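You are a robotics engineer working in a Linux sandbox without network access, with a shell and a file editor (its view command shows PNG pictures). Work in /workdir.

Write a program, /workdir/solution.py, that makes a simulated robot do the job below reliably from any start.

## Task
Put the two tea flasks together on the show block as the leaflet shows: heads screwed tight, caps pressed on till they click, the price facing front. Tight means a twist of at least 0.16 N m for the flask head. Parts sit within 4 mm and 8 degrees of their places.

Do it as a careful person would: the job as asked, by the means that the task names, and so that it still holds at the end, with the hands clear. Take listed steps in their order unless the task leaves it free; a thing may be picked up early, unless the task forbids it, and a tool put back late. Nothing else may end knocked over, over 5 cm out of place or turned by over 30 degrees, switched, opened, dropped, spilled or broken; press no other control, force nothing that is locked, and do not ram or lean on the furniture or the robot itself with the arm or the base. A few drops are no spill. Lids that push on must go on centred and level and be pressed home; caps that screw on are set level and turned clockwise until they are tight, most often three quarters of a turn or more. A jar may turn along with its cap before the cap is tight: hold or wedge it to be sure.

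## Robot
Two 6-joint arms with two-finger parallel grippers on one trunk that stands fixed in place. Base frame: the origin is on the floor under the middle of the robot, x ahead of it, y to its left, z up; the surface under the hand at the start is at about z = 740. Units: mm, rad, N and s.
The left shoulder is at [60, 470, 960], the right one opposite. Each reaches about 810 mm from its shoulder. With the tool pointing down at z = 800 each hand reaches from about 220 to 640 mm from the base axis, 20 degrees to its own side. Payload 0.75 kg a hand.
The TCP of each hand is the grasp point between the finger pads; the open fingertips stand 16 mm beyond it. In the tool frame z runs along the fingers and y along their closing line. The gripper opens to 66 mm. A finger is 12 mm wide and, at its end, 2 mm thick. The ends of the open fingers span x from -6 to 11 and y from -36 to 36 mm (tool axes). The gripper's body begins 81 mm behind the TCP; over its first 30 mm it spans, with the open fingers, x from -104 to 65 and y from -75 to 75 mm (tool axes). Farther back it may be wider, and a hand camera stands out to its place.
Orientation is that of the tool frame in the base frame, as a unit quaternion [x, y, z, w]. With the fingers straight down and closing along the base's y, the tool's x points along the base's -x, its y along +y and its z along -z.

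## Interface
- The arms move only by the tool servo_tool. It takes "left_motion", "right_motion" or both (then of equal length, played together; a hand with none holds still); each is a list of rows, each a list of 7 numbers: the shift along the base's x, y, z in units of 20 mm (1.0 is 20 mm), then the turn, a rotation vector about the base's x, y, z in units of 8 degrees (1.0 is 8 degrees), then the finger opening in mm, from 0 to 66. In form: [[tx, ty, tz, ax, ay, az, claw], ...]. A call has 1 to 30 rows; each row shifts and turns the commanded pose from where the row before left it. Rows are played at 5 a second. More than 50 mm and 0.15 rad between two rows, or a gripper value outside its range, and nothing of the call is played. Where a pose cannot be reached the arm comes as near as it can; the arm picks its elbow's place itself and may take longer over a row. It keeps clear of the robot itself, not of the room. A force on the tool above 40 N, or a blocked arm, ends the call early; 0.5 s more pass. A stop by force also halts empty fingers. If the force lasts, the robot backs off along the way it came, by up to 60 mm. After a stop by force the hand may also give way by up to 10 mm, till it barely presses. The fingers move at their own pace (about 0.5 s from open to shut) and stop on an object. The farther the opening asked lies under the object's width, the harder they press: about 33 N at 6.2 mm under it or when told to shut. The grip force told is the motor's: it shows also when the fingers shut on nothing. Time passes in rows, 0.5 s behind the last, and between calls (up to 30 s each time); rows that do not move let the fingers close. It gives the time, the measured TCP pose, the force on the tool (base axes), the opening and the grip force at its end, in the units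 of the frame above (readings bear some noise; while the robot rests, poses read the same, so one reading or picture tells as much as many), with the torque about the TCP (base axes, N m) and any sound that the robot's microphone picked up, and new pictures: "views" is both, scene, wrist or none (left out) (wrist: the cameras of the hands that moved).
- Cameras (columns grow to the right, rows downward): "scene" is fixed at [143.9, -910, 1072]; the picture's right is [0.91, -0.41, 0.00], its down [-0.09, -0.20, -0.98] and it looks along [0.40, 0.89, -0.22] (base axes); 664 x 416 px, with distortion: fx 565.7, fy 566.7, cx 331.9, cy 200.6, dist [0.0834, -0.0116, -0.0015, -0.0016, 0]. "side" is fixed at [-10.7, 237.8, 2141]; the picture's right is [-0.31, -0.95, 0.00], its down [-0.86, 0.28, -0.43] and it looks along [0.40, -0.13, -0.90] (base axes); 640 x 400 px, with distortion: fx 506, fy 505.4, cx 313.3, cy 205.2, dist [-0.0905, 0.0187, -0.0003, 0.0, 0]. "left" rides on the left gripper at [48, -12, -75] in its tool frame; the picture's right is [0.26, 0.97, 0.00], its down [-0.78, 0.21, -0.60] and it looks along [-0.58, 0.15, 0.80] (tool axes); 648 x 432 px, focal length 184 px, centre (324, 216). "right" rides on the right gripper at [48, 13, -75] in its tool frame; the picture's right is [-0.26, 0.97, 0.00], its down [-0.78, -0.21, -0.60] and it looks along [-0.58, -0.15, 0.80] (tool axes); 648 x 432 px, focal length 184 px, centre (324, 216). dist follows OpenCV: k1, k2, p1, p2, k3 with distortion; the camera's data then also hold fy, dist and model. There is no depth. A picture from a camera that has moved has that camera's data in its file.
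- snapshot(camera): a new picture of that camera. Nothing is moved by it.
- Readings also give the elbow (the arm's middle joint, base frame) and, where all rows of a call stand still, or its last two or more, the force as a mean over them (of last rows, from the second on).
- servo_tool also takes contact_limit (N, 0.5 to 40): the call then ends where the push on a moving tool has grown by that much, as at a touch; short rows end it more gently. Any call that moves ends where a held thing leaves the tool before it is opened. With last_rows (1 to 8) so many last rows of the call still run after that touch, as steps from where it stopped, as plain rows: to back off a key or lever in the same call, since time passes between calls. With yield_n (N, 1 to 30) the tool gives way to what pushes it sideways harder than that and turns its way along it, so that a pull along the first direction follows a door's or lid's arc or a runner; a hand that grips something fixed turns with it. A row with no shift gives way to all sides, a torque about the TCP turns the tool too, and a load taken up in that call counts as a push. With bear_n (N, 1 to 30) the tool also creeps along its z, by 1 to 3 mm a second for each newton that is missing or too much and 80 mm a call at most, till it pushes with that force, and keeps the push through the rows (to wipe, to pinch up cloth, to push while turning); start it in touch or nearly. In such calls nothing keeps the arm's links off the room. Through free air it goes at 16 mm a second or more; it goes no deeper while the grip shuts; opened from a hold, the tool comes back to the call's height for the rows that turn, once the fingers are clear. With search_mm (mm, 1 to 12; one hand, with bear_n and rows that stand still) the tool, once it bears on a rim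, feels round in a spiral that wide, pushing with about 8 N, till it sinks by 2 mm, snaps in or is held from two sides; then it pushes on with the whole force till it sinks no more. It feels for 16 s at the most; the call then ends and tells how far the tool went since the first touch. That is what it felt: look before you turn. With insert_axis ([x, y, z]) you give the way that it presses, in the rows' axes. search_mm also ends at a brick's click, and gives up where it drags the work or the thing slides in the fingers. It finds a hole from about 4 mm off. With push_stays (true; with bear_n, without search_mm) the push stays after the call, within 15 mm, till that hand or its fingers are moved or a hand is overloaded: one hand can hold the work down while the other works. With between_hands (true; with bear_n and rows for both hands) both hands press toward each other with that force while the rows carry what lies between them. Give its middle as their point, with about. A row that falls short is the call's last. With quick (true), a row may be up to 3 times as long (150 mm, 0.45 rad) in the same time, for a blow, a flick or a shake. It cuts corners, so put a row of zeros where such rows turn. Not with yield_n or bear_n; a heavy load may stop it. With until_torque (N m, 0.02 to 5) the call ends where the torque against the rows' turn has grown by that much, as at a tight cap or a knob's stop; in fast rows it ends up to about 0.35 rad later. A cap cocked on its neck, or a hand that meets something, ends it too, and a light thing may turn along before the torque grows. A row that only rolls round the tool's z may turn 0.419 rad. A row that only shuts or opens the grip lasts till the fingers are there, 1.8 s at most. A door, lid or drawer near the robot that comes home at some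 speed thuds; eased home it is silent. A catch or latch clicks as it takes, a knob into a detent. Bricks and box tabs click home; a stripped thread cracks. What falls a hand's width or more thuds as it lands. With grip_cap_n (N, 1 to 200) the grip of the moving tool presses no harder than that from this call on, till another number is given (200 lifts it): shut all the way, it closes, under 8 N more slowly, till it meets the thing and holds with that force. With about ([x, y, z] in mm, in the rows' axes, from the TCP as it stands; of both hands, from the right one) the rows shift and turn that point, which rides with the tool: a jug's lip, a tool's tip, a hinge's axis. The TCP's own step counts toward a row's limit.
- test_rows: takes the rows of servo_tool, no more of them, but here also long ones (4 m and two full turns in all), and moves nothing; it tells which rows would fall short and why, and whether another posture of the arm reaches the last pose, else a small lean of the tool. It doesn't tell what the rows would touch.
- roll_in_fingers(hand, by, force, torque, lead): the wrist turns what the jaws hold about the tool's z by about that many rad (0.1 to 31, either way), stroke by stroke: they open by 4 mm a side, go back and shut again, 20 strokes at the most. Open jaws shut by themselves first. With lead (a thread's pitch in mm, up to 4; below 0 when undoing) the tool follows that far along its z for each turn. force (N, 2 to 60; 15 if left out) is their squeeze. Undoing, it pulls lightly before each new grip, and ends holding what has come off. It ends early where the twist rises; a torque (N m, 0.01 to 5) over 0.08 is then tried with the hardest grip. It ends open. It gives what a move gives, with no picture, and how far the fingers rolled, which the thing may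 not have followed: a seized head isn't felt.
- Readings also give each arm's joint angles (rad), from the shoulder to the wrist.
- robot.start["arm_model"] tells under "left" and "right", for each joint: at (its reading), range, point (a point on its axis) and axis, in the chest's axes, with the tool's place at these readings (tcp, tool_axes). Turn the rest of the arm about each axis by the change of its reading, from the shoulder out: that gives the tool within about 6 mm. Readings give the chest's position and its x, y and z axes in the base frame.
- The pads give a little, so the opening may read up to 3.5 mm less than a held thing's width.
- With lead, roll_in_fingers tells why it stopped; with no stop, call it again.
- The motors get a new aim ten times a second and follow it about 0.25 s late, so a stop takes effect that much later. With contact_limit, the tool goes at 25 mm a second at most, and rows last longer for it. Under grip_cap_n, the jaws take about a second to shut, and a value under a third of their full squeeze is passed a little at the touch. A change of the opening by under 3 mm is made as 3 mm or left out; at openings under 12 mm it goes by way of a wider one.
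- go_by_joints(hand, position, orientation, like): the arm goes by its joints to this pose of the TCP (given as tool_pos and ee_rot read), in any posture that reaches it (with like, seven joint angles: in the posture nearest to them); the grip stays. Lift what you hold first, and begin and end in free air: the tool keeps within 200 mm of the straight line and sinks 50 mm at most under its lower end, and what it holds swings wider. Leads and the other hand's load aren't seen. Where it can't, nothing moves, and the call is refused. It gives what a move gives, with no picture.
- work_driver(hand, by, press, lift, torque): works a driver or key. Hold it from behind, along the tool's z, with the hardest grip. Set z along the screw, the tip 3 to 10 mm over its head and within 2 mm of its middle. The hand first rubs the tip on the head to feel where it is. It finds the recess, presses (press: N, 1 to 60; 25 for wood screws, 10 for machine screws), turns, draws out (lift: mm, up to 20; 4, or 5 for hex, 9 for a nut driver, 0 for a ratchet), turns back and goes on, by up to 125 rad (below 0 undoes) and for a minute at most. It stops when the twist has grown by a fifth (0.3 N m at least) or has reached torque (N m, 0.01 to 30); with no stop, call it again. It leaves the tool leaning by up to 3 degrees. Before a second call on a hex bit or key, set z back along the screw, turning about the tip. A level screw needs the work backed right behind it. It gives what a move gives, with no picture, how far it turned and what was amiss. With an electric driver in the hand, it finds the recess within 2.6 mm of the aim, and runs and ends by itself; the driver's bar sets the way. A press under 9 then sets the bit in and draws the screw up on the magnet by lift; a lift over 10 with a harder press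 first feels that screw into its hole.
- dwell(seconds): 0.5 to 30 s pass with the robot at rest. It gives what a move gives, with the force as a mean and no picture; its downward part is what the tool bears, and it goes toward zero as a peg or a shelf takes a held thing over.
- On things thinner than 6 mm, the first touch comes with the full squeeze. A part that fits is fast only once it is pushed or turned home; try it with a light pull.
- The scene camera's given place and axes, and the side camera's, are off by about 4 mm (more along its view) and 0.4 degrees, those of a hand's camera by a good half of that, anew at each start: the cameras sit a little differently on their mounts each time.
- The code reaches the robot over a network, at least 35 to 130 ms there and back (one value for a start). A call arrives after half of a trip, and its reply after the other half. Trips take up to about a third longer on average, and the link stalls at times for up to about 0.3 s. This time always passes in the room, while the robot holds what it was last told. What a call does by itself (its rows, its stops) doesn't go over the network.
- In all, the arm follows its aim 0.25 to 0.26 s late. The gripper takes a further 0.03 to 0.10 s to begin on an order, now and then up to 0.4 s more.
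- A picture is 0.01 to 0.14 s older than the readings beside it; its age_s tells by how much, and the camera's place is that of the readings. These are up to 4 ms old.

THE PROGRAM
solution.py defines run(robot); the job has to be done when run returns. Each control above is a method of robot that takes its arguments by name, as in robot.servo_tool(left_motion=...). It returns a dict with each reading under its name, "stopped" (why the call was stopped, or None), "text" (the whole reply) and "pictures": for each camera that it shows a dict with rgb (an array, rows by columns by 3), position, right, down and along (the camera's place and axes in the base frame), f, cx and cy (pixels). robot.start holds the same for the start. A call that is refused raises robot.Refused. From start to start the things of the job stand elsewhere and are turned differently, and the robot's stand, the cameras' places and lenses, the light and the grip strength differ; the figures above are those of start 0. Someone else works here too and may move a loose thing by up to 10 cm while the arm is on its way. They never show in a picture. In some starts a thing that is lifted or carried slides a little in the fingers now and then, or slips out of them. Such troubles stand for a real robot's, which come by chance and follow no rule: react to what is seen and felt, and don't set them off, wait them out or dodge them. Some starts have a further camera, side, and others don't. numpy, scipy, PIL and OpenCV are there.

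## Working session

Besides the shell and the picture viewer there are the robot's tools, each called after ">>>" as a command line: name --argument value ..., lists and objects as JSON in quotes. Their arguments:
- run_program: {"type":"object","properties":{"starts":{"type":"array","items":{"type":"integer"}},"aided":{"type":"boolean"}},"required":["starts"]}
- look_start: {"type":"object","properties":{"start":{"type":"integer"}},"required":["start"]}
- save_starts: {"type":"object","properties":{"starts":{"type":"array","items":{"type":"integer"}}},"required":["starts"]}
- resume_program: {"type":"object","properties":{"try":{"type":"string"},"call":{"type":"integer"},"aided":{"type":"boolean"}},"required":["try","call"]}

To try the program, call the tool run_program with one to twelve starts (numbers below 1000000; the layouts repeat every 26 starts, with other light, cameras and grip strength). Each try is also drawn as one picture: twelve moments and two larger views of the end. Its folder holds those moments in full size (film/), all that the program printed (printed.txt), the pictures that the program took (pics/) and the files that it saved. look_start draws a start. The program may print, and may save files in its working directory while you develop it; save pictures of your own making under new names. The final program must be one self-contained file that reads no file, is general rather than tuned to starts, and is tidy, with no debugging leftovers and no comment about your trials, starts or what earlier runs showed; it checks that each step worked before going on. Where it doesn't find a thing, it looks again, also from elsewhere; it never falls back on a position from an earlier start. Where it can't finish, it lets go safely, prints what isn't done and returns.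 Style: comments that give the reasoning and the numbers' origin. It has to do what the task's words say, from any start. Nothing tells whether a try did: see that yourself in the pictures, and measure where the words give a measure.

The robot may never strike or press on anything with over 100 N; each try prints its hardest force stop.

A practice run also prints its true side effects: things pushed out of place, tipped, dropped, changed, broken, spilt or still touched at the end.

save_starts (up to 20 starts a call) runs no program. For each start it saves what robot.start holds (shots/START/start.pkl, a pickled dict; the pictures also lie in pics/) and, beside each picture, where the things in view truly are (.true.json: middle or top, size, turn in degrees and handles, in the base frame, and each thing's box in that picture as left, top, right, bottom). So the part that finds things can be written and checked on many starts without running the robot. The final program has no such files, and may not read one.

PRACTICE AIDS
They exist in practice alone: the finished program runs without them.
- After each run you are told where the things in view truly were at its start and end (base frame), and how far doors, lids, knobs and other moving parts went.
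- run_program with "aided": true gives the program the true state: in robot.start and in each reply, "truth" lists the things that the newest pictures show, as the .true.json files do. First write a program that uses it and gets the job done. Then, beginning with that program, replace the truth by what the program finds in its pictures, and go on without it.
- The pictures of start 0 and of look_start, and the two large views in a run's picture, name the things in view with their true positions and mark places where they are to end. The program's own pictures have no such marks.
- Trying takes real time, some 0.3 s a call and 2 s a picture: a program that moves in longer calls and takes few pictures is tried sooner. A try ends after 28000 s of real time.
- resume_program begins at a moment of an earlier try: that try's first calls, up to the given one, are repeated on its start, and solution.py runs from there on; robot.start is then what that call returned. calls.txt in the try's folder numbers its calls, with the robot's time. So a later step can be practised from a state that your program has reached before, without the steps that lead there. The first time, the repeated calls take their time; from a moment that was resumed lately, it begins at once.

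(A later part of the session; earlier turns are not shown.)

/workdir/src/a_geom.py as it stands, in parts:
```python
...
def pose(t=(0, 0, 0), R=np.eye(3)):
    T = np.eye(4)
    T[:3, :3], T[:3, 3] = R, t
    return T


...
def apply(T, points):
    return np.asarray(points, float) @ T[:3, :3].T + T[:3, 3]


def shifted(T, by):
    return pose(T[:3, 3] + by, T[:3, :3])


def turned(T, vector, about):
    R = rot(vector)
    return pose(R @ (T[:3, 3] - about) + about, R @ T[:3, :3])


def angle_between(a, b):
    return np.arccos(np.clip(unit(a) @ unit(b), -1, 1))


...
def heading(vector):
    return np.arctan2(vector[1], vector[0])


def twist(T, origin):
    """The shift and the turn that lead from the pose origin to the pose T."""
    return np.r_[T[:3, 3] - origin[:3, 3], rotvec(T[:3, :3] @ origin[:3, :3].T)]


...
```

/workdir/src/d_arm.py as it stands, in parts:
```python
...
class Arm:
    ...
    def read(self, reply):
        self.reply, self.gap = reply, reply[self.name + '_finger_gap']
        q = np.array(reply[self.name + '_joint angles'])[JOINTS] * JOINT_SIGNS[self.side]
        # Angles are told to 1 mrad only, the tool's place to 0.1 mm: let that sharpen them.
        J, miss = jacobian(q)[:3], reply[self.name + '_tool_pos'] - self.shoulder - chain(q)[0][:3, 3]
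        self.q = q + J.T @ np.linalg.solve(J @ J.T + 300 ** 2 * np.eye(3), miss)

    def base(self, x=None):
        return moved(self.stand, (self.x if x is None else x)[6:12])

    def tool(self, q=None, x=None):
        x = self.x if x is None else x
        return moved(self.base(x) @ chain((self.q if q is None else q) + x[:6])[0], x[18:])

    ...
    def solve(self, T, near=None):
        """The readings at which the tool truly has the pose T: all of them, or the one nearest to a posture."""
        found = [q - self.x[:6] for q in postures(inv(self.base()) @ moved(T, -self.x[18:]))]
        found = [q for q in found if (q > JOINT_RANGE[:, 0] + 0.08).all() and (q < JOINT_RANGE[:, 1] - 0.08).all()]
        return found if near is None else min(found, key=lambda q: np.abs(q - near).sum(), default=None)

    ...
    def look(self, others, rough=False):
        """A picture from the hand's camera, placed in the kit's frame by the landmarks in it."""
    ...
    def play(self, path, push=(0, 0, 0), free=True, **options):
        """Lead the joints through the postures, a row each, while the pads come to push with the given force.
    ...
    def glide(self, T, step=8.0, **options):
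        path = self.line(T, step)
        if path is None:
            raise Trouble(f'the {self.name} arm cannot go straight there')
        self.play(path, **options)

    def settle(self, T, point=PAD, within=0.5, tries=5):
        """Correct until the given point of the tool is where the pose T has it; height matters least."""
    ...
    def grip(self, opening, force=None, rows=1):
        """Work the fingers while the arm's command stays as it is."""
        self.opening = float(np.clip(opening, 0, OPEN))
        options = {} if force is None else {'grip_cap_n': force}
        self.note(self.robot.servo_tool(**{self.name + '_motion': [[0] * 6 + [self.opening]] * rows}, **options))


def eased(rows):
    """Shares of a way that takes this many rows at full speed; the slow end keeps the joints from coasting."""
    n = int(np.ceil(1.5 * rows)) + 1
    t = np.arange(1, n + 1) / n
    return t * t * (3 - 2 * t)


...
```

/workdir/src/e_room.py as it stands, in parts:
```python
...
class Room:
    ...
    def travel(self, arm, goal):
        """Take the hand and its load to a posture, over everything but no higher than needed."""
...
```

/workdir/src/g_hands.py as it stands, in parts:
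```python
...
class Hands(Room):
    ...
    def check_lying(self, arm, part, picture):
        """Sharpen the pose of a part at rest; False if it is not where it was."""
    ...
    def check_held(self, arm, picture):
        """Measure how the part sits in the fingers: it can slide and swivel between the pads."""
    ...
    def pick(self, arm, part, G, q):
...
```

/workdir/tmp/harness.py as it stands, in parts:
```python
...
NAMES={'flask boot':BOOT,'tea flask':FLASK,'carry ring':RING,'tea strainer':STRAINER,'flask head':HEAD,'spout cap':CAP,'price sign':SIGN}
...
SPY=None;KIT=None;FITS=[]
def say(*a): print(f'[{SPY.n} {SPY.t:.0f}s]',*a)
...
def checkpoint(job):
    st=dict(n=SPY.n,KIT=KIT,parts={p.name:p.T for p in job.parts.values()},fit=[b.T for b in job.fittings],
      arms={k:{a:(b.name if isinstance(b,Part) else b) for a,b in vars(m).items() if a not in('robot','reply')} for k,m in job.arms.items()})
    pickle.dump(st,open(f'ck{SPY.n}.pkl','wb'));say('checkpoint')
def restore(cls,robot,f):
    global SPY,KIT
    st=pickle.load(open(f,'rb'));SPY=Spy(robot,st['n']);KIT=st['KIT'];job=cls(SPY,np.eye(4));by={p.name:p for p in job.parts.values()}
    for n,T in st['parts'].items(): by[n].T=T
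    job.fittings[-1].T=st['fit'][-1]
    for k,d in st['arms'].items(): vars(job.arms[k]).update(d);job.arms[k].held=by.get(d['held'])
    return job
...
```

View /workdir/runs/010_start0/film.png

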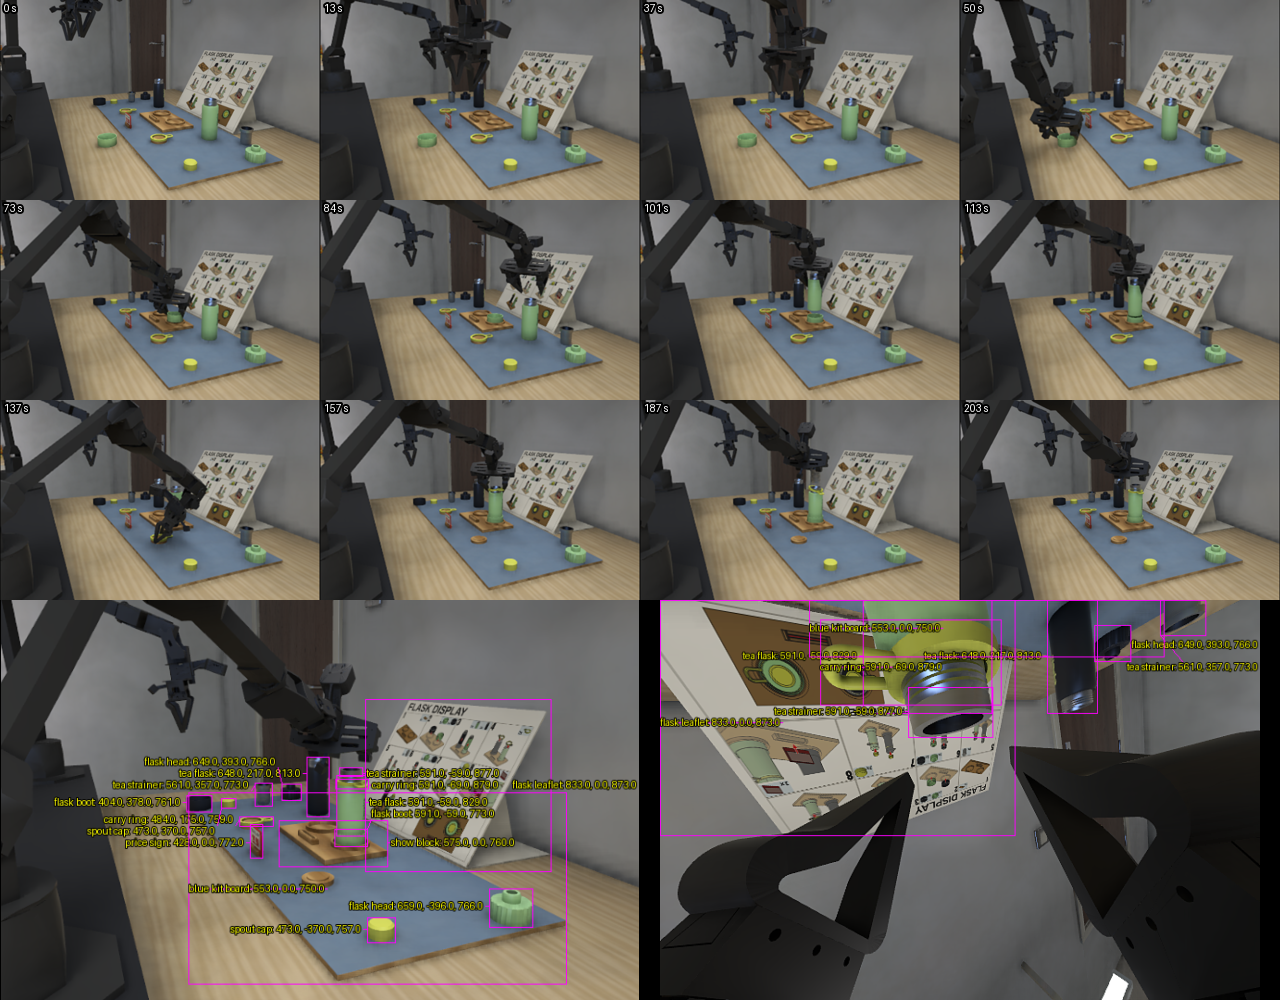

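View /workdir/tmp/m.png

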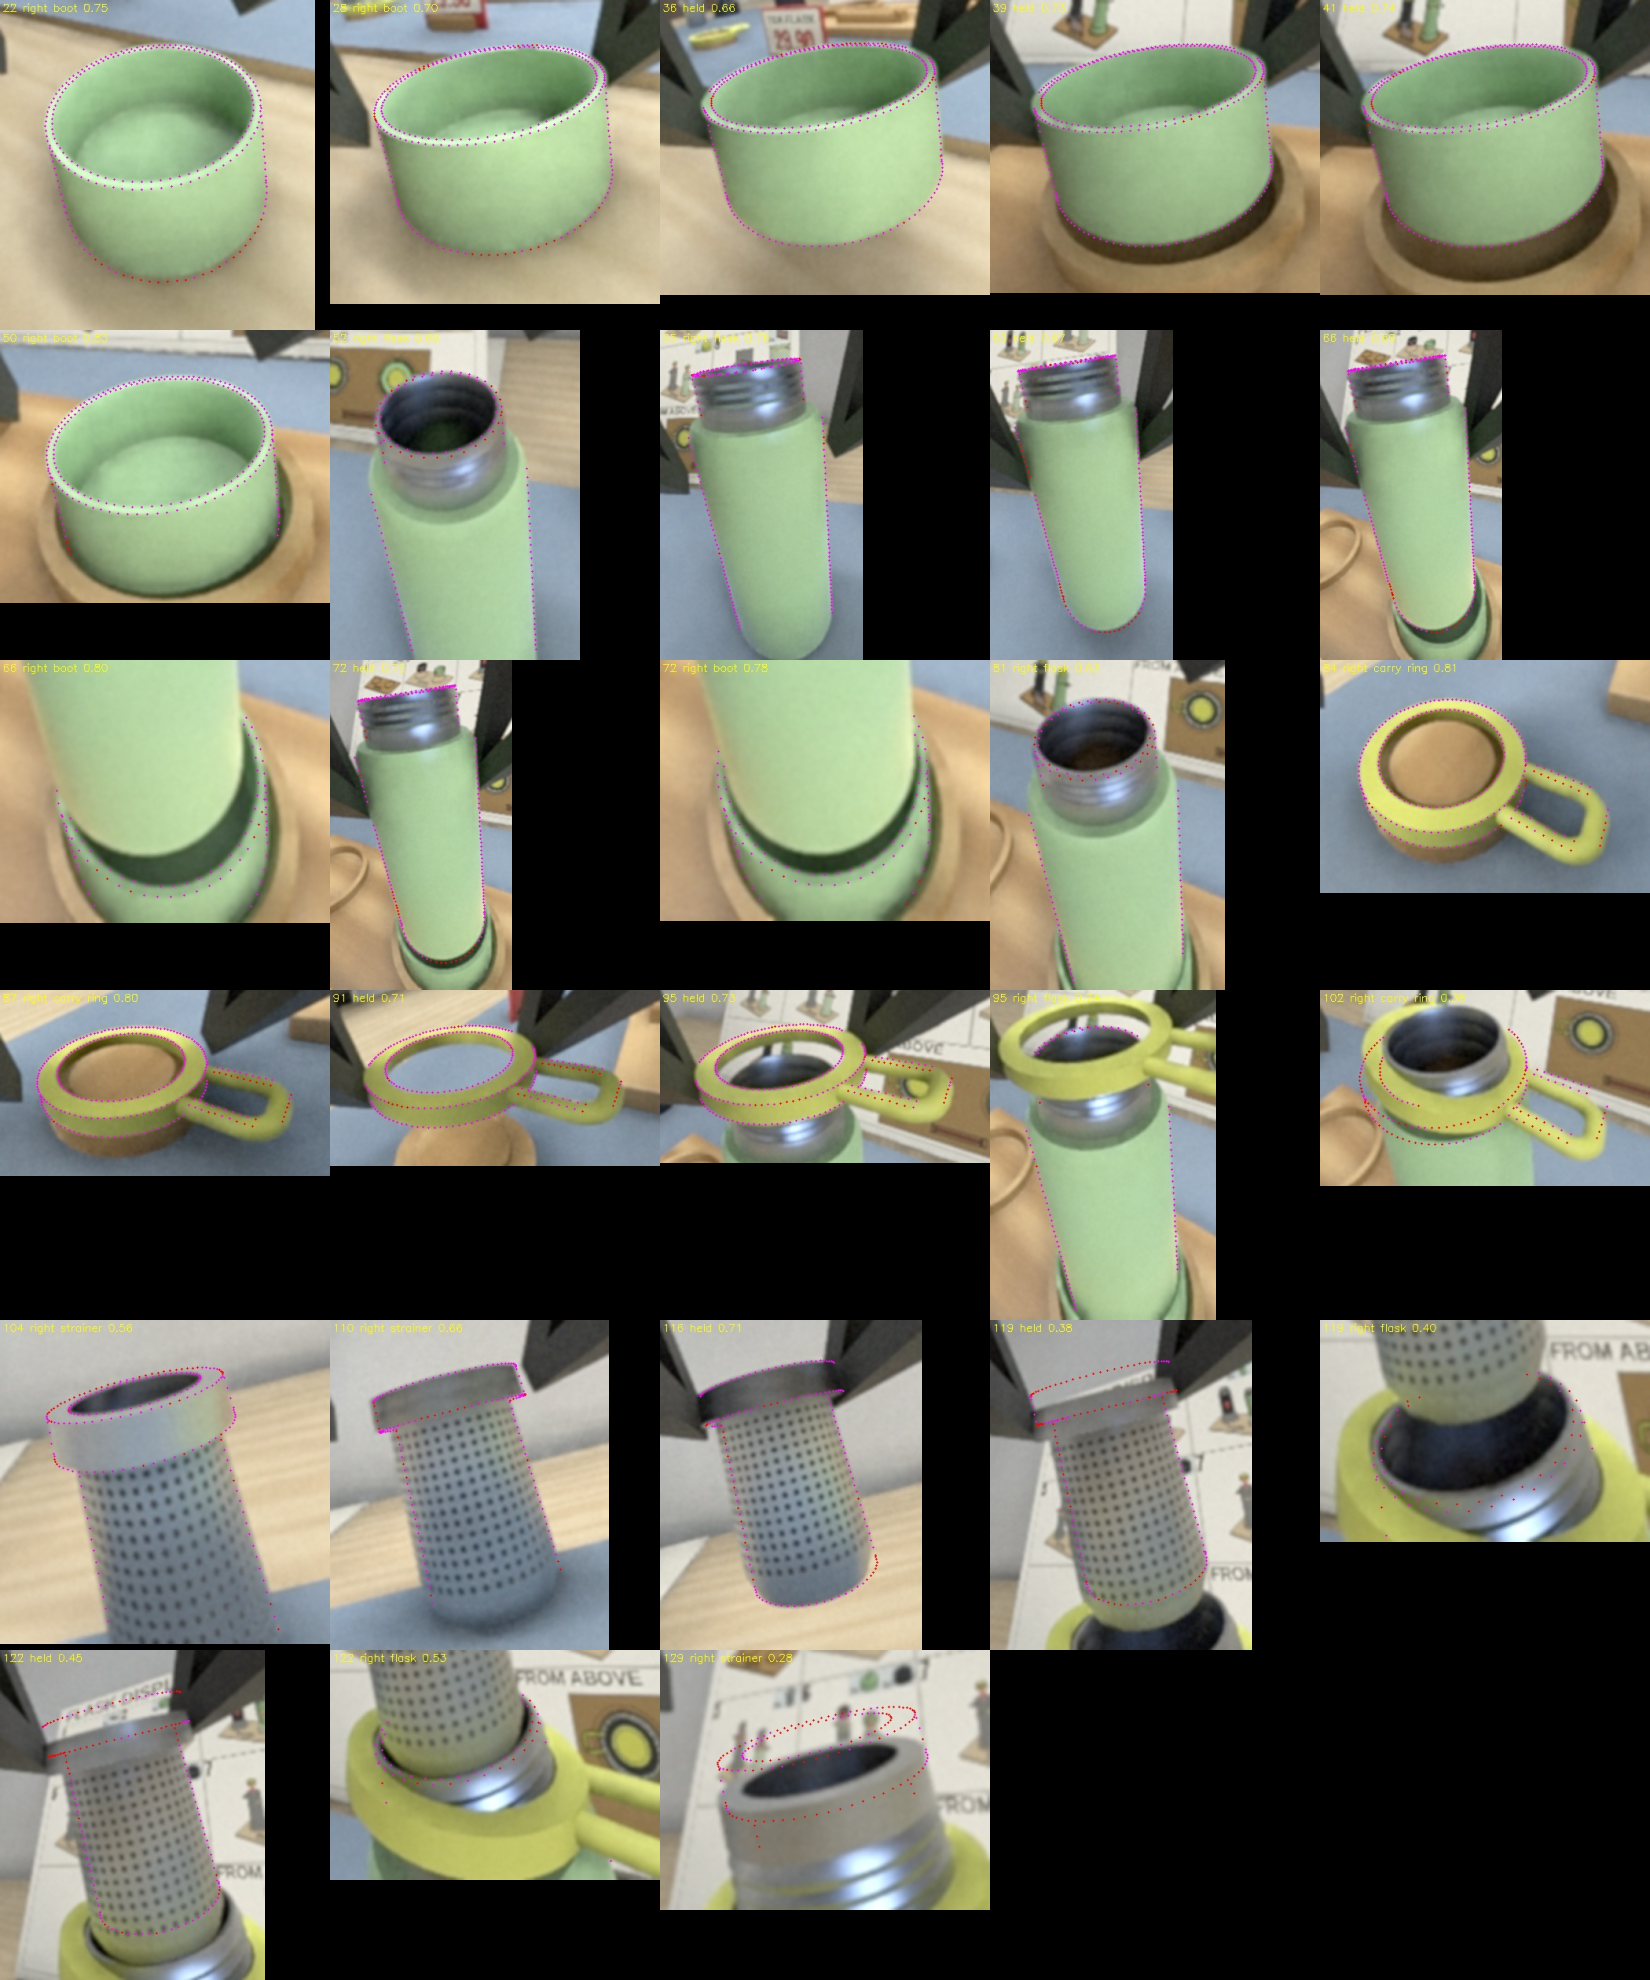

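```bash
cd /workdir; cat >> tmp/harness.py <<'E'
def stack(side):
    o=[]
    for t in SPY.truth:
        k=NAMES.get(t['name']);c=np.array(t['centre'])-KIT
        if k and np.hypot(c[0]-15.6,c[1]-60.1*side)<25: o.append((c[2],f"{k.name[:4]}({c[0]-15.6:.0f},{c[1]-60.1*side:.0f} z{t['foot_top_z'][0]:.0f}-{t['foot_top_z'][1]:.0f} y{t['yaw']:.0f} t{t['tilt']})"))
    return ' '.join(s for _,s in sorted(o))
E
cat > solution.py <<'E'
exec(open('/workdir/tmp/harness.py').read())
@guarded
def run(robot):
    job=restore(Hands,robot,'/workdir/runs/010_start0/ck129.pkl')
    arm=job.arms[-1]; P=lambda k:job.parts[k,-1]
    F=lambda:(np.array(arm.reply['right_contact_force']),np.array(arm.reply['right_torque'])*100)
    flask=P(FLASK); flask.T=pose((15.6,-59.5,764)); P(STRAINER).T=shifted(flask.T,88*EZ); P(RING).T=pose((15.6,-59.5,876),rot(-90*DEG*EZ))
    part=P(HEAD); goal=shifted(flask.T,125*EZ)
    plan=job.plan(arm,part,part.T,goal); say(part.name,'plan',plan[0],plan[1][2],plan[2][2],'tilt',angle_between(plan[1][1][:3,2],-EZ)/DEG)
    job.pick(arm,part,*plan[1][1:]); checkpoint(job)
    G,q=plan[2][1:]
    spin = G @ arm.in_hand
    arm.in_hand = arm.in_hand @ pose(R=rot(-np.arctan2(spin[1, 0] - spin[0, 1], spin[0, 0] + spin[1, 1]) * EZ))
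    aim=lambda h: shifted(flask.T,h*EZ)@inv(arm.in_hand)
    job.travel(arm,arm.solve(aim(165),q)); arm.glide(aim(146))
    for _ in range(2):
        p=job.look(arm); job.check_held(arm,p); job.check_lying(arm,flask,p); arm.settle(aim(143),arm.in_hand[:3,3])
    checkpoint(job)
    for h in (136,130,126,122,118,114):
        arm.glide(aim(h),step=3,free=False); say(h,apply(arm.tool(),arm.in_hand[:3,3])-flask.T[:3,3],*F(),stack(-1))
    p=job.look(arm); job.check_held(arm,p); checkpoint(job)
E
```

```text
(no output)
```

>>> resume_program --try "010_start0" --call 129 --aided true

```text
start 0: the program ran to its end; ended at 247 s after 26 calls; force stops 0; side effects: fl head green is still touched; picture: runs/011_start0/film.png
truly, at the start (base frame, mm): flask boot middle [404.0, 378.0, 761.0], turned -73.0 degrees; tea flask middle [648.0, 217.0, 813.0], turned 51.0 degrees; tea strainer middle [561.0, 357.0, 773.0], turned 26.0 degrees; carry ring middle [484.0, 175.0, 759.0], turned 0.0 degrees; flask boot middle [323.0, -112.0, 753.0], turned 39.0 degrees; tea flask middle [634.0, -217.0, 813.0], turned 39.0 degrees; tea strainer middle [709.0, -303.0, 773.0], turned -123.0 degrees; carry ring middle [484.0, -175.0, 759.0], turned 0.0 degrees; price sign middle [428.0, 0.0, 772.0], turned -90.0 degrees; flask head middle [649.0, 393.0, 766.0], turned -23.0 degrees; spout cap middle [473.0, 370.0, 757.0], turned -90.0 degrees; flask head middle [659.0, -396.0, 766.0], turned 137.0 degrees; spout cap middle [473.0, -370.0, 757.0], turned -90.0 degrees
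truly, at the end (base frame, mm): flask boot middle [404.0, 378.0, 761.0], turned -73.0 degrees; tea flask middle [648.0, 217.0, 813.0], turned 51.0 degrees; tea strainer middle [561.0, 357.0, 773.0], turned 26.0 degrees; carry ring middle [484.0, 175.0, 759.0], turned 0.0 degrees; flask boot middle [592.0, -59.0, 773.0], turned 28.0 degrees; tea flask middle [593.0, -58.0, 829.0], turned 49.0 degrees; tea strainer middle [593.0, -57.0, 877.0], turned -96.0 degrees; carry ring middle [594.0, -68.0, 879.0], turned -89.0 degrees; price sign middle [428.0, 0.0, 772.0], turned -90.0 degrees; flask head middle [649.0, 393.0, 766.0], turned -23.0 degrees; spout cap middle [473.0, 370.0, 757.0], turned -90.0 degrees; flask head middle [594.0, -57.0, 906.0], turned 147.0 degrees; spout cap middle [473.0, -370.0, 757.0], turned -90.0 degrees; show block middle [575.0, 0.0, 760.0], turned -90.0 degrees; blue kit board middle [553.0, 0.0, 750.0], turned -90.0 degrees; flask leaflet middle [833.0, 0.0, 873.0], turned -90.0 degrees
2  0.1  0.9] tilt 0.1/0 yaw -0/137.0 z [748.0, 785.0]
[134 217s]   settle 2 [-0.4  0.3 -1. ] [-0.  -0.1  0.1]
[136 219s]  rest right head True 0.63 207 [-0.2 -0.  -0.6  0.   0.2] est-true [-0.7  0.1  0.6] tilt 0.1/0 yaw -0/137.0 z [748.0, 785.0]
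[137 220s]   settle 1 [0.1 0.2 0.2] [0.1 0.3 0.1]
[140 224s]  held 0.65 217 [ 0.1  0.4  0.  -0.2 -0.1  0.1] gap 50.4 est-true [-0.6 -0.5  0.2] tilt 0.6/0 yaw -0/137.0 z [777.0, 815.0]
[140 224s] checkpoint
[143 232s]  held 0.65 217 [ 0.  -0.1  0.   0.2  0.1 -0.1] gap 50.4 est-true [-1.2 -1.2  0.1] tilt 0.5/0 yaw 0/147.0 z [909.0, 947.0]
[143 232s]  rest right flask True 0.73 55 [-0.4 -0.3  0.1  0.5  0.3] est-true [-1.  -1.5 -0.1] tilt 0.2/0 yaw 0/49.0 z [764.0, 894.0]
[147 237s]   settle 4 [ 0.  -0.2  0.2] [ 0.1  0.1 -0.4]
[148 237s]  held 0.64 216 [-0. -0. -0. -0. -0.  0.] gap 50.4 est-true [-1.  -1.3  0.4] tilt 0.2/0 yaw 0/147.0 z [907.0, 944.0]
[148 237s]  rest right flask True 0.75 55 [-0.1 -0.1 -0.2  0.3 -0.1] est-true [-1.2 -1.7 -0.2] tilt 0.2/0 yaw 0/49.0 z [764.0, 894.0]
[148 237s]   settle 0 [-0.3 -0.1 -0.1] [ 0.   0.  -0.4]
[148 237s] checkpoint
[149 238s] 136 [  0.5   0.5 138. ] [4.7 3.7 5.4] [-22.  34.  -2.] boot(-0,1 z760-786 y28 t0) flas(-0,1 z764-894 y49 t0) stra(-0,1 z852-902 y-95 t0) carr(-0,-9 z876-882 y-89 t0) head(-0,1 z902-939 y147 t0)
[150 240s] 130 [  0.4   0.1 129.9] [4.8 4.3 5.1] [-20.  31.  -1.] boot(-0,1 z760-786 y28 t0) flas(-0,1 z764-894 y49 t0) stra(-0,1 z852-902 y-95 t0) carr(-0,-9 z876-882 y-89 t0) head(-0,1 z894-931 y147 t0)
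[151 241s] 126 [ -0.1   1.9 128.1] [15.6 13.  -1.5] [-22.   9.   1.] boot(-0,1 z760-786 y28 t0) flas(-0,2 z764-895 y49 t1) stra(-1,2 z852-902 y-95 t1) carr(-0,-8 z875-883 y-89 t1) head(-1,3 z892-929 y147 t1)
[152 243s] 122 [  1.2   0.9 124.1] [4.9 4.7 6.6] [-41.  37.  -6.] boot(-0,1 z760-786 y28 t0) flas(-0,2 z764-894 y49 t0) stra(-0,2 z852-902 y-96 t0) carr(-0,-9 z875-883 y-89 t0) head(1,2 z888-925 y147 t0)
[153 244s] 118 [  2.1   0.9 124. ] [13.5 11.7 -0.3] [-12.  18.   0.] boot(-0,1 z760-786 y28 t0) flas(1,2 z764-894 y49 t0) stra(-0,2 z852-902 y-96 t0) carr(1,-8 z875-882 y-89 t0) head(1,2 z888-925 y147 t0)
[154 246s] 114 [  4.5   1.8 123.8] [12.6  9.8 11.8] [-29.  49.  -1.] boot(1,1 z760-786 y28 t0) flas(2,2 z763-895 y49 t1) stra(2,3 z851-902 y-96 t1) carr(3,-8 z875-883 y-89 t1) head(3,3 z887-925 y147 t1)
[155 246s]  held 0.63 217 [ 0.1  0.1  0.  -0.2  1.   0.1] gap 50.4 est-true [-0.3 -2.1 -0. ] tilt 1.6/1 yaw -0/147.0 z [887.0, 925.0]
[155 246s] checkpoint
```

```bash
cd /workdir; cat > solution.py <<'E'
exec(open('/workdir/tmp/harness.py').read())
def arc(arm,T,about,angle,q=None,step=4*DEG):
    q=arm.q if q is None else q; path=[]
    for s in eased(abs(angle)/step):
        q=arm.solve(turned(T,s*angle*EZ,about),q); path.append(q)
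    return path
@guarded
def run(robot):
    job=restore(Hands,robot,'/workdir/runs/011_start0/ck148.pkl')
    arm=job.arms[-1]; P=lambda k:job.parts[k,-1]
    F=lambda:(np.array(arm.reply['right_contact_force']),np.array(arm.reply['right_torque'])*100)
    flask=P(FLASK); head=P(HEAD)
    aim=lambda h: shifted(flask.T,h*EZ)@inv(arm.in_hand)
    def rep(tag,T):
        say(tag,'pos',apply(arm.tool(),PAD)-apply(T,PAD),'turn',twist(arm.tool(),T)[3:]/DEG,*F(),'\n      ',stack(-1), arm.heard)
    arm.glide(aim(123),step=3,free=False); rep('down',aim(124))
    T=aim(124); c=flask.T[:3,3]
    az=heading(T[:3,2]); mid=heading(c-arm.base()[:3,3]); say('az',az/DEG,mid/DEG,'tilt',angle_between(T[:3,2],-EZ)/DEG)
    A=turned(T,(mid+30*DEG-az)*EZ,c); B=turned(A,-60*DEG*EZ,c)
    for k in range(9):
        push=(0,0,-5)
        arm.play([arm.solve(T,arm.q)]*2,push,free=False); rep('press',T)
        n=heading(B[:3,2])-heading(T[:3,2])
        for j in range(3 if k else 1):
            m=n/(3 if k else 1)
            arm.play(arc(arm,T,c,m),push,free=False); T=turned(T,m*EZ,c); rep(f'stroke {k}.{j}',T)
        arm.play([arm.solve(T,arm.q)]*2,free=False); arm.grip(66); arm.held=None
        arm.play(arc(arm,T,c,60*DEG,step=8*DEG)); T=A
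        arm.settle(T); rep('back',T)
        arm.grip(0,30,rows=3); checkpoint(job)
E
```

```text
(no output)
```

>>> resume_program --try "011_start0" --call 148 --aided true

```text
start 0: the program ran to its end; ended at 394 s after 95 calls; force stops 0; side effects: fl head green is still touched; picture: runs/012_start0/film.png
truly, at the start (base frame, mm): flask boot middle [404.0, 378.0, 761.0], turned -73.0 degrees; tea flask middle [648.0, 217.0, 813.0], turned 51.0 degrees; tea strainer middle [561.0, 357.0, 773.0], turned 26.0 degrees; carry ring middle [484.0, 175.0, 759.0], turned 0.0 degrees; flask boot middle [323.0, -112.0, 753.0], turned 39.0 degrees; tea flask middle [634.0, -217.0, 813.0], turned 39.0 degrees; tea strainer middle [709.0, -303.0, 773.0], turned -123.0 degrees; carry ring middle [484.0, -175.0, 759.0], turned 0.0 degrees; price sign middle [428.0, 0.0, 772.0], turned -90.0 degrees; flask head middle [649.0, 393.0, 766.0], turned -23.0 degrees; spout cap middle [473.0, 370.0, 757.0], turned -90.0 degrees; flask head middle [659.0, -396.0, 766.0], turned 137.0 degrees; spout cap middle [473.0, -370.0, 757.0], turned -90.0 degrees
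truly, at the end (base frame, mm): flask boot middle [404.0, 378.0, 761.0], turned -73.0 degrees; tea flask middle [648.0, 217.0, 813.0], turned 51.0 degrees; tea strainer middle [561.0, 357.0, 773.0], turned 26.0 degrees; carry ring middle [484.0, 175.0, 759.0], turned 0.0 degrees; flask boot middle [589.0, -62.0, 773.0], turned 13.0 degrees; tea flask middle [590.0, -61.0, 829.0], turned 11.0 degrees; tea strainer middle [590.0, -61.0, 877.0], turned -133.0 degrees; carry ring middle [584.0, -70.0, 879.0], turned -127.0 degrees; price sign middle [428.0, 0.0, 772.0], turned -90.0 degrees; flask head middle [649.0, 393.0, 766.0], turned -23.0 degrees; spout cap middle [473.0, 370.0, 757.0], turned -90.0 degrees; flask head middle [590.0, -62.0, 903.0], turned -6.0 degrees; spout cap middle [473.0, -370.0, 757.0], turned -90.0 degrees; show block middle [574.0, -2.0, 760.0], turned -91.0 degrees; blue kit board middle [553.0, 0.0, 750.0], turned -90.0 degrees; flask leaflet middle [833.0, 0.0, 873.0], turned -90.0 degrees
ra(-2,0 z851-902 y-123 t0) carr(-7,-11 z875-882 y-117 t0) head(-2,-1 z884-922 y114 t0) 
[225 363s] stroke 7.0 pos [ 0.2 -1.2  0.1] turn [-0.3 -0.   0. ] [17.7 13.5  8.5] [-19.  45.   6.] 
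       boot(-2,-1 z760-786 y18 t0) flas(-2,-2 z764-894 y19 t0) stra(-2,-1 z852-902 y-125 t0) carr(-7,-11 z875-882 y-118 t0) head(-2,-2 z884-922 y94 t0) 
[226 366s] stroke 7.1 pos [ 1.  -0.8  0.1] turn [-0.3 -0.1  0.1] [-10.3 -10.3  10.7] [17.  8.  8.] 
       boot(-1,-1 z760-786 y17 t0) flas(-2,-1 z764-894 y17 t0) stra(-2,-1 z852-902 y-126 t0) carr(-7,-11 z875-882 y-120 t0) head(-2,-1 z884-921 y74 t0) 
[227 368s] stroke 7.2 pos [ 1.5 -1.  -0.3] turn [ 0.  -0.1  0.1] [ -7.4 -10.3  10.5] [ 27. -17.  20.] 
       boot(-1,-1 z760-786 y16 t0) flas(-1,-1 z764-894 y16 t0) stra(-1,-1 z852-902 y-128 t0) carr(-7,-10 z875-882 y-121 t0) head(-1,-1 z884-921 y55 t0) 
[232 376s]   settle 2 [-0.4  0.2  1.3] [0.1 0.1 0.1]
[232 376s] back pos [ 0.4 -0.2 -1.3] turn [-0.1 -0.1 -0.1] [26.9 17.5  0. ] [-8. 34. 10.] 
       boot(-1,-1 z760-786 y16 t0) flas(-1,-1 z764-894 y16 t0) stra(-1,0 z852-902 y-128 t0) carr(-7,-10 z876-882 y-122 t0) head(-1,-1 z884-921 y54 t0) 
[233 377s] checkpoint
[234 378s] press pos [-1.2 -2.6 -0.7] turn [-1.   0.2  0.2] [-10.9  -6.6   0.3] [19. -8. -2.] 
       boot(-3,-3 z760-786 y16 t0) flas(-3,-4 z764-895 y16 t0) stra(-3,-3 z852-903 y-128 t0) carr(-9,-13 z876-883 y-121 t0) head(-3,-3 z884-922 y55 t1) 
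[235 381s] stroke 8.0 pos [-0.4 -2.3 -1.4] turn [-0.6  0.1  0.1] [17.5 11.3  7.9] [-15.  44.   4.] 
       boot(-2,-3 z760-786 y15 t0) flas(-3,-3 z764-894 y15 t0) stra(-2,-2 z852-902 y-129 t0) carr(-8,-12 z875-882 y-123 t0) head(-3,-3 z884-921 y35 t0) 
[236 383s] stroke 8.1 pos [ 0.9 -1.6 -1.9] turn [-0.3 -0.   0. ] [-13.5 -14.1   8.7] [25. -1. 10.] 
       boot(-2,-3 z760-786 y15 t0) flas(-2,-3 z763-894 y13 t0) stra(-2,-2 z851-902 y-130 t0) carr(-8,-11 z875-882 y-124 t0) head(-2,-2 z884-921 y14 t0) 
[237 385s] stroke 8.2 pos [ 0.8 -1.6 -1.8] turn [-0.4 -0.1 -0.1] [-15.4 -17.    8.9] [25. 15. 20.] 
       boot(-3,-2 z760-786 y14 t0) flas(-2,-2 z763-894 y11 t0) stra(-2,-1 z852-902 y-133 t0) carr(-8,-11 z875-882 y-126 t0) head(-2,-2 z884-921 y-6 t0) 
[242 393s]   settle 2 [-0.4  0.1 -0.7] [ 0.1 -0.2 -0.2]
[242 393s] back pos [ 0.4 -0.1  0.7] turn [-0.1  0.2  0.2] [ 0.4 -0.1 -4.6] [ 17. -30.  -7.] 
       boot(-2,-2 z760-786 y14 t0) flas(-2,-2 z764-894 y11 t0) stra(-2,-1 z852-902 y-133 t0) carr(-8,-10 z876-882 y-126 t0) head(-2,-2 z884-921 y-6 t0) 
[243 394s] checkpoint
```

```bash
cd /workdir; grep -v checkpoint runs/012_start0/printed.txt | grep -v settle | sed -e 's/stra([^)]*) //' | paste - - | sed -e 's/\s\+/ /g'
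```

```text
[149 240s] down pos [1.1 0.8 1.9] turn [0.1 0.1 0. ] [4.9 2.9 5.1] [-18. 32. -1.] boot(-0,1 z760-786 y28 t0) flas(1,2 z764-894 y49 t0) carr(1,-8 z876-882 y-88 t0) head(-0,2 z889-927 y147 t0) 
[149 240s] az 40.155063875035836 38.34034360118631 tilt 35.13954712025387 [150 241s] press pos [-0. 0.3 0.1] turn [-0.1 -0.1 0.1] [13.3 11.4 5.1] [21. -7. 5.] 
 boot(-0,1 z760-786 y28 t0) flas(-1,1 z764-894 y49 t0) carr(-0,-9 z875-882 y-88 t0) head(-1,1 z888-925 y147 t0) [151 244s] stroke 0.0 pos [-0.7 0.6 -0.3] turn [-0.1 -0. 0.2] [-13.5 -15.5 8.3] [ 36. -14. 23.] 
 boot(-0,1 z760-786 y28 t0) flas(-1,1 z764-894 y47 t0) carr(-1,-9 z875-882 y-90 t0) head(-1,1 z887-925 y115 t0) [159 255s] back pos [-0. -0.1 -1.1] turn [-0.2 -0. 0.1] [-5. -3.4 2.3] [-29. 23. 13.] 
 boot(-0,1 z760-786 y27 t0) flas(-1,1 z764-894 y47 t0) carr(-0,-10 z876-882 y-90 t0) head(-1,1 z888-925 y115 t0) [161 257s] press pos [-1.1 -0.3 -1.1] turn [-0. 0.1 -0.3] [17.6 13.5 6.4] [36. 7. 1.] 
 boot(-1,1 z760-786 y27 t0) flas(-2,0 z764-894 y46 t0) carr(-3,-10 z875-882 y-91 t0) head(-3,0 z887-925 y115 t0) [162 260s] stroke 1.0 pos [-0.9 -0.8 -1.3] turn [-0.2 0.2 0.1] [18.6 12.9 7.9] [ 4. 34. 6.] 
 boot(-1,0 z760-786 y26 t0) flas(-2,0 z764-894 y44 t0) carr(-3,-11 z875-882 y-93 t0) head(-2,0 z887-924 y95 t0) [163 262s] stroke 1.1 pos [-0.2 -0.4 -1.4] turn [-0. -0.1 -0.1] [-13.4 -13. 9.2] [44. -7. 12.] 
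 boot(-1,0 z760-786 y25 t0) flas(-2,0 z764-894 y43 t0) carr(-3,-11 z875-882 y-94 t0) head(-2,0 z887-924 y75 t0) [164 264s] stroke 1.2 pos [-0.1 -0. -1.6] turn [-0.1 0. -0.2] [-13.6 -15.4 8. ] [39. -5. 20.] 
 boot(-1,0 z760-786 y24 t0) flas(-2,0 z764-894 y42 t0) carr(-3,-11 z875-882 y-96 t0) head(-2,0 z887-924 y55 t0) [167 270s] back pos [ 0. -0.4 -0.6] turn [ 0.2 0.3 -0.4] [-22.9 -15.2 -2.8] [ 8. -30. -11.] 
 boot(-1,0 z760-786 y24 t0) flas(-2,-1 z764-894 y41 t0) carr(-3,-11 z876-882 y-96 t0) head(-2,-1 z887-924 y55 t0) [169 272s] press pos [-0.9 0.6 -0.9] turn [-0.2 0.1 -0. ] [15.9 12.1 5.3] [42. 11. -6.] 
 boot(-1,0 z760-786 y24 t0) flas(-2,0 z763-894 y42 t1) carr(-4,-11 z875-883 y-95 t1) head(-3,0 z887-924 y55 t1) [170 274s] stroke 2.0 pos [-0.4 -0.6 -1. ] turn [-0.5 0.1 0.3] [20. 14.7 7.9] [ 9. 33. 8.] 
 boot(-1,-1 z760-786 y23 t0) flas(-2,-1 z763-894 y40 t1) carr(-4,-11 z875-883 y-97 t1) head(-3,-1 z887-924 y35 t1) [171 277s] stroke 2.1 pos [ 0.8 0.1 -1.2] turn [-0.3 0.2 -0.2] [-13.8 -14.4 8.7] [50. -3. 16.] 
 boot(-1,-1 z760-786 y22 t0) flas(-2,-1 z763-894 y38 t1) carr(-3,-11 z875-883 y-99 t1) head(-2,0 z886-924 y15 t1) [172 279s] stroke 2.2 pos [ 0.3 -0.6 -1.2] turn [-0. -0. -0.2] [-12.8 -15.4 8.5] [ 49. -12. 21.] 
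 boot(-1,-1 z760-786 y22 t0) flas(-2,-1 z763-894 y37 t0) carr(-4,-11 z875-883 y-100 t0) head(-3,-1 z886-924 y-5 t1) [175 284s] back pos [ 0. 0.4 -0.3] turn [ 0.1 -0.1 -0.2] [-16.9 -10.2 -0.6] [ 5. -20. -7.] 
 boot(-1,0 z760-786 y22 t0) flas(-1,-1 z764-894 y37 t0) carr(-3,-11 z876-882 y-100 t0) head(-1,-1 z887-924 y-5 t0) [177 287s] press pos [-0.1 -0.1 -0.7] turn [-0.1 0.1 0. ] [ 4.8 3.2 13.6] [-1. 32. 2.] 
 boot(-1,-1 z760-786 y22 t0) flas(-2,-1 z763-894 y37 t0) carr(-5,-11 z875-882 y-100 t0) head(-3,-1 z886-924 y-5 t1) [178 289s] stroke 3.0 pos [-0.3 -0.9 -1. ] turn [-0.5 0.2 0.4] [16.8 12.4 7.4] [-5. 28. 4.] 
 boot(-1,-1 z760-786 y21 t0) flas(-2,-1 z763-894 y35 t1) carr(-5,-12 z875-883 y-102 t1) head(-3,-1 z886-924 y-25 t1) [179 292s] stroke 3.1 pos [-0. -0.5 -1.2] turn [-0.3 -0.1 -0.1] [-11.6 -11.8 9.7] [ 47. -15. 11.] 
 boot(-1,-1 z760-786 y21 t0) flas(-2,-1 z763-894 y34 t1) carr(-5,-11 z875-883 y-103 t1) head(-3,-1 z886-924 y-45 t1) [180 294s] stroke 3.2 pos [ 0.8 -0.4 -1.1] turn [-0.1 -0.1 -0.3] [-13.9 -16.1 9.7] [45. -1. 20.] 
 boot(-1,-1 z760-786 y20 t0) flas(-2,-1 z763-894 y33 t0) carr(-5,-11 z875-882 y-104 t0) head(-2,-1 z886-923 y-66 t0) [188 304s] back pos [-0.4 0.4 -0.4] turn [-0.1 -0.2 0. ] [16.8 10.8 -2. ] [-18. 24. 7.] 
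 boot(-1,-1 z760-786 y20 t0) flas(-1,-1 z764-894 y33 t0) carr(-4,-11 z876-882 y-104 t0) head(-1,-1 z886-923 y-65 t0) [190 307s] press pos [-0.9 0.6 -0.3] turn [-0.1 -0.1 0.3] [ 2.9 3.3 14.6] [ 2. 37. 8.] 
 boot(-2,-1 z760-786 y21 t0) flas(-3,-1 z763-894 y34 t1) carr(-6,-11 z875-882 y-104 t1) head(-4,-1 z886-924 y-65 t1) [191 309s] stroke 4.0 pos [ 0.1 -0.6 -0.2] turn [-0.4 0.3 0.2] [19.8 14.6 8.2] [-5. 33. 4.] 
 boot(-1,-1 z760-786 y20 t0) flas(-2,-2 z763-894 y31 t1) carr(-6,-12 z875-883 y-106 t1) head(-3,-2 z886-923 y-85 t1) [192 312s] stroke 4.1 pos [ 0.6 -0. -0.6] turn [-0.3 -0.1 -0.1] [-13.7 -13.2 9.2] [ 36. -10. 14.] 
 boot(-1,-1 z760-786 y20 t0) flas(-2,-1 z763-894 y30 t1) carr(-6,-11 z875-883 y-107 t1) head(-3,-1 z885-923 y-105 t1) [193 314s] stroke 4.2 pos [ 1.7 -0.5 -0.4] turn [-0.1 -0.2 -0.1] [-14.6 -15.9 8.5] [34. -6. 21.] 
 boot(-1,-1 z760-786 y20 t0) flas(-2,-1 z764-894 y29 t0) carr(-5,-11 z875-882 y-108 t0) head(-2,-1 z885-923 y-125 t0) [201 324s] back pos [0.6 0.9 1.1] turn [-0. -0.3 -0. ] [23.9 15.2 -0.8] [-12. 35. 4.] 
 boot(-1,-1 z760-786 y20 t0) flas(-2,-1 z764-894 y29 t0) carr(-5,-11 z876-882 y-109 t0) head(-2,-1 z886-923 y-126 t0) [203 326s] press pos [0.2 0.2 0.9] turn [-0.2 -0.4 0. ] [10.1 8.6 3.5] [ 58. -20. -9.] 
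 boot(-1,-1 z760-786 y20 t0) flas(-2,-2 z764-894 y29 t0) carr(-6,-12 z875-882 y-108 t0) head(-3,-2 z885-923 y-126 t0) [204 329s] stroke 5.0 pos [ 0.7 -0.8 1.3] turn [-0.3 -0.2 0.4] [20.8 15. 7.2] [-1. 25. 6.] 
 boot(-1,-1 z760-786 y20 t0) flas(-2,-2 z764-894 y28 t1) carr(-6,-13 z875-883 y-110 t1) head(-3,-3 z885-923 y-145 t1) [205 331s] stroke 5.1 pos [ 2.2 -0.8 0.6] turn [-0.2 -0.1 -0. ] [-11.6 -12.2 8.5] [ 43. -26. 14.] 
 boot(-1,-1 z760-786 y19 t0) flas(-2,-2 z764-894 y26 t0) carr(-6,-12 z875-882 y-111 t0) head(-2,-2 z885-922 y-166 t0) [206 334s] stroke 5.2 pos [ 1.1 -1.7 0.8] turn [-0.1 -0.3 -0.1] [-10.7 -15.3 7.8] [ 38. -30. 24.] 
 boot(-2,-1 z760-786 y19 t0) flas(-3,-2 z763-894 y25 t1) carr(-7,-12 z875-883 y-112 t1) head(-4,-2 z885-923 y174 t1) [209 339s] back pos [-0.2 -0.4 1.5] turn [-0.1 0.1 -0.2] [-24.1 -15. -2.8] [ 7. -31. -13.] 
 boot(-2,-1 z760-786 y19 t0) flas(-2,-1 z764-894 y26 t0) carr(-6,-11 z876-882 y-112 t0) head(-2,-1 z885-922 y175 t0) [211 341s] press pos [0.7 0.2 1. ] turn [ 0. -0. -0.] [18.8 14.5 6.3] [25. 14. 2.] 
 boot(-2,-1 z760-786 y19 t0) flas(-1,-1 z764-894 y26 t0) carr(-5,-11 z875-882 y-112 t0) head(-2,-1 z885-922 y175 t0) [212 344s] stroke 6.0 pos [-0. -0.9 1. ] turn [-0.1 -0.1 0.3] [20.9 14.4 7.5] [ 2. 24. 7.] 
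 boot(-2,-1 z760-786 y19 t0) flas(-2,-2 z763-894 y23 t1) carr(-7,-12 z875-883 y-114 t1) head(-3,-2 z885-922 y155 t1) [213 346s] stroke 6.1 pos [ 1.4 -0.6 0.4] turn [-0.2 -0.2 0.2] [-13.2 -13.9 9.9] [38. 0. 11.] 
 boot(-2,-1 z760-786 y18 t0) flas(-2,-2 z764-894 y22 t0) carr(-6,-11 z875-882 y-115 t0) head(-2,-1 z885-922 y135 t0) [214 348s] stroke 6.2 pos [ 1.3 -1.3 0.5] turn [-0.1 -0.2 0. ] [-12.8 -16.4 9.5] [ 33. -12. 20.] 
 boot(-2,-1 z760-786 y18 t0) flas(-2,-2 z764-894 y21 t0) carr(-7,-11 z875-882 y-117 t0) head(-2,-2 z884-922 y115 t0) [222 358s] back pos [ 0.1 -1.3 0.2] turn [-0.2 0.1 0.1] [ 7.4 5.6 -3. ] [ -6. -14. 0.] 
 boot(-2,-1 z760-786 y18 t0) flas(-2,-2 z764-894 y20 t0) carr(-7,-11 z876-882 y-117 t0) head(-2,-2 z885-922 y115 t0) [224 361s] press pos [ 0.7 -0.6 0.2] turn [ 0. -0. -0.2] [-7.4 -5.6 12.9] [24. 4. 3.] 
 boot(-2,-1 z760-786 y18 t0) flas(-2,-1 z763-894 y20 t0) carr(-7,-11 z875-882 y-117 t0) head(-2,-1 z884-922 y114 t0) [225 363s] stroke 7.0 pos [ 0.2 -1.2 0.1] turn [-0.3 -0. 0. ] [17.7 13.5 8.5] [-19. 45. 6.] 
 boot(-2,-1 z760-786 y18 t0) flas(-2,-2 z764-894 y19 t0) carr(-7,-11 z875-882 y-118 t0) head(-2,-2 z884-922 y94 t0) [226 366s] stroke 7.1 pos [ 1. -0.8 0.1] turn [-0.3 -0.1 0.1] [-10.3 -10.3 10.7] [17. 8. 8.] 
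 boot(-1,-1 z760-786 y17 t0) flas(-2,-1 z764-894 y17 t0) carr(-7,-11 z875-882 y-120 t0) head(-2,-1 z884-921 y74 t0) [227 368s] stroke 7.2 pos [ 1.5 -1. -0.3] turn [ 0. -0.1 0.1] [ -7.4 -10.3 10.5] [ 27. -17. 20.] 
 boot(-1,-1 z760-786 y16 t0) flas(-1,-1 z764-894 y16 t0) carr(-7,-10 z875-882 y-121 t0) head(-1,-1 z884-921 y55 t0) [232 376s] back pos [ 0.4 -0.2 -1.3] turn [-0.1 -0.1 -0.1] [26.9 17.5 0. ] [-8. 34. 10.] 
 boot(-1,-1 z760-786 y16 t0) flas(-1,-1 z764-894 y16 t0) carr(-7,-10 z876-882 y-122 t0) head(-1,-1 z884-921 y54 t0) [234 378s] press pos [-1.2 -2.6 -0.7] turn [-1. 0.2 0.2] [-10.9 -6.6 0.3] [19. -8. -2.] 
 boot(-3,-3 z760-786 y16 t0) flas(-3,-4 z764-895 y16 t0) carr(-9,-13 z876-883 y-121 t0) head(-3,-3 z884-922 y55 t1) [235 381s] stroke 8.0 pos [-0.4 -2.3 -1.4] turn [-0.6 0.1 0.1] [17.5 11.3 7.9] [-15. 44. 4.] 
 boot(-2,-3 z760-786 y15 t0) flas(-3,-3 z764-894 y15 t0) carr(-8,-12 z875-882 y-123 t0) head(-3,-3 z884-921 y35 t0) [236 383s] stroke 8.1 pos [ 0.9 -1.6 -1.9] turn [-0.3 -0. 0. ] [-13.5 -14.1 8.7] [25. -1. 10.] 
 boot(-2,-3 z760-786 y15 t0) flas(-2,-3 z763-894 y13 t0) carr(-8,-11 z875-882 y-124 t0) head(-2,-2 z884-921 y14 t0) [237 385s] stroke 8.2 pos [ 0.8 -1.6 -1.8] turn [-0.4 -0.1 -0.1] [-15.4 -17. 8.9] [25. 15. 20.] 
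 boot(-3,-2 z760-786 y14 t0) flas(-2,-2 z763-894 y11 t0) carr(-8,-11 z875-882 y-126 t0) head(-2,-2 z884-921 y-6 t0) [242 393s] back pos [ 0.4 -0.1 0.7] turn [-0.1 0.2 0.2] [ 0.4 -0.1 -4.6] [ 17. -30. -7.] 
 boot(-2,-2 z760-786 y14 t0) flas(-2,-2 z764-894 y11 t0) carr(-8,-10 z876-882 y-126 t0) head(-2,-2 z884-921 y-6 t0) 
```

```bash
cd /workdir; cat > solution.py <<'E'
exec(open('/workdir/tmp/harness.py').read())
def arc(arm,T,about,angle,q=None,step=4*DEG):
    q=arm.q if q is None else q; path=[]
    for s in eased(abs(angle)/step):
        q=arm.solve(turned(T,s*angle*EZ,about),q); path.append(q)
    return path
@guarded
def run(robot):
    job=restore(Hands,robot,'/workdir/runs/012_start0/ck243.pkl')
    arm=job.arms[-1]; P=lambda k:job.parts[k,-1]
    F=lambda:(np.array(arm.reply['right_contact_force']),np.array(arm.reply['right_torque'])*100)
    flask=P(FLASK); head=P(HEAD)
    flask.T=shifted(flask.T,(0,-.5,0))
    aim=lambda h: shifted(flask.T,h*EZ)@inv(arm.in_hand)
    def rep(tag,T):
        say(tag,'pos',apply(arm.tool(),PAD)-apply(T,PAD),'turn',twist(arm.tool(),T)[3:]/DEG,*F(),stack(-1), arm.heard)
    T=aim(123); c=flask.T[:3,3]
    az=heading(T[:3,2]); mid=heading(c-arm.base()[:3,3])
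    A=turned(T,(mid+30*DEG-az)*EZ,c); B=turned(A,-60*DEG*EZ,c); T=A
    for k in range(6):
        push=(0,0,-5)
        for j in range(2):
            m=-30*DEG
            arm.play(arc(arm,T,c,m,step=8*DEG),push,free=False); T=turned(T,m*EZ,c); rep(f'stroke {k}.{j}',T)
        arm.play([arm.solve(T,arm.q)]*2,free=False); arm.grip(66); arm.held=None
        arm.play(arc(arm,T,c,60*DEG,step=8*DEG)); T=A
        arm.settle(T,tries=2); rep('back',T)
        arm.grip(0,30,rows=3); checkpoint(job)
E
```

```text
(no output)
```

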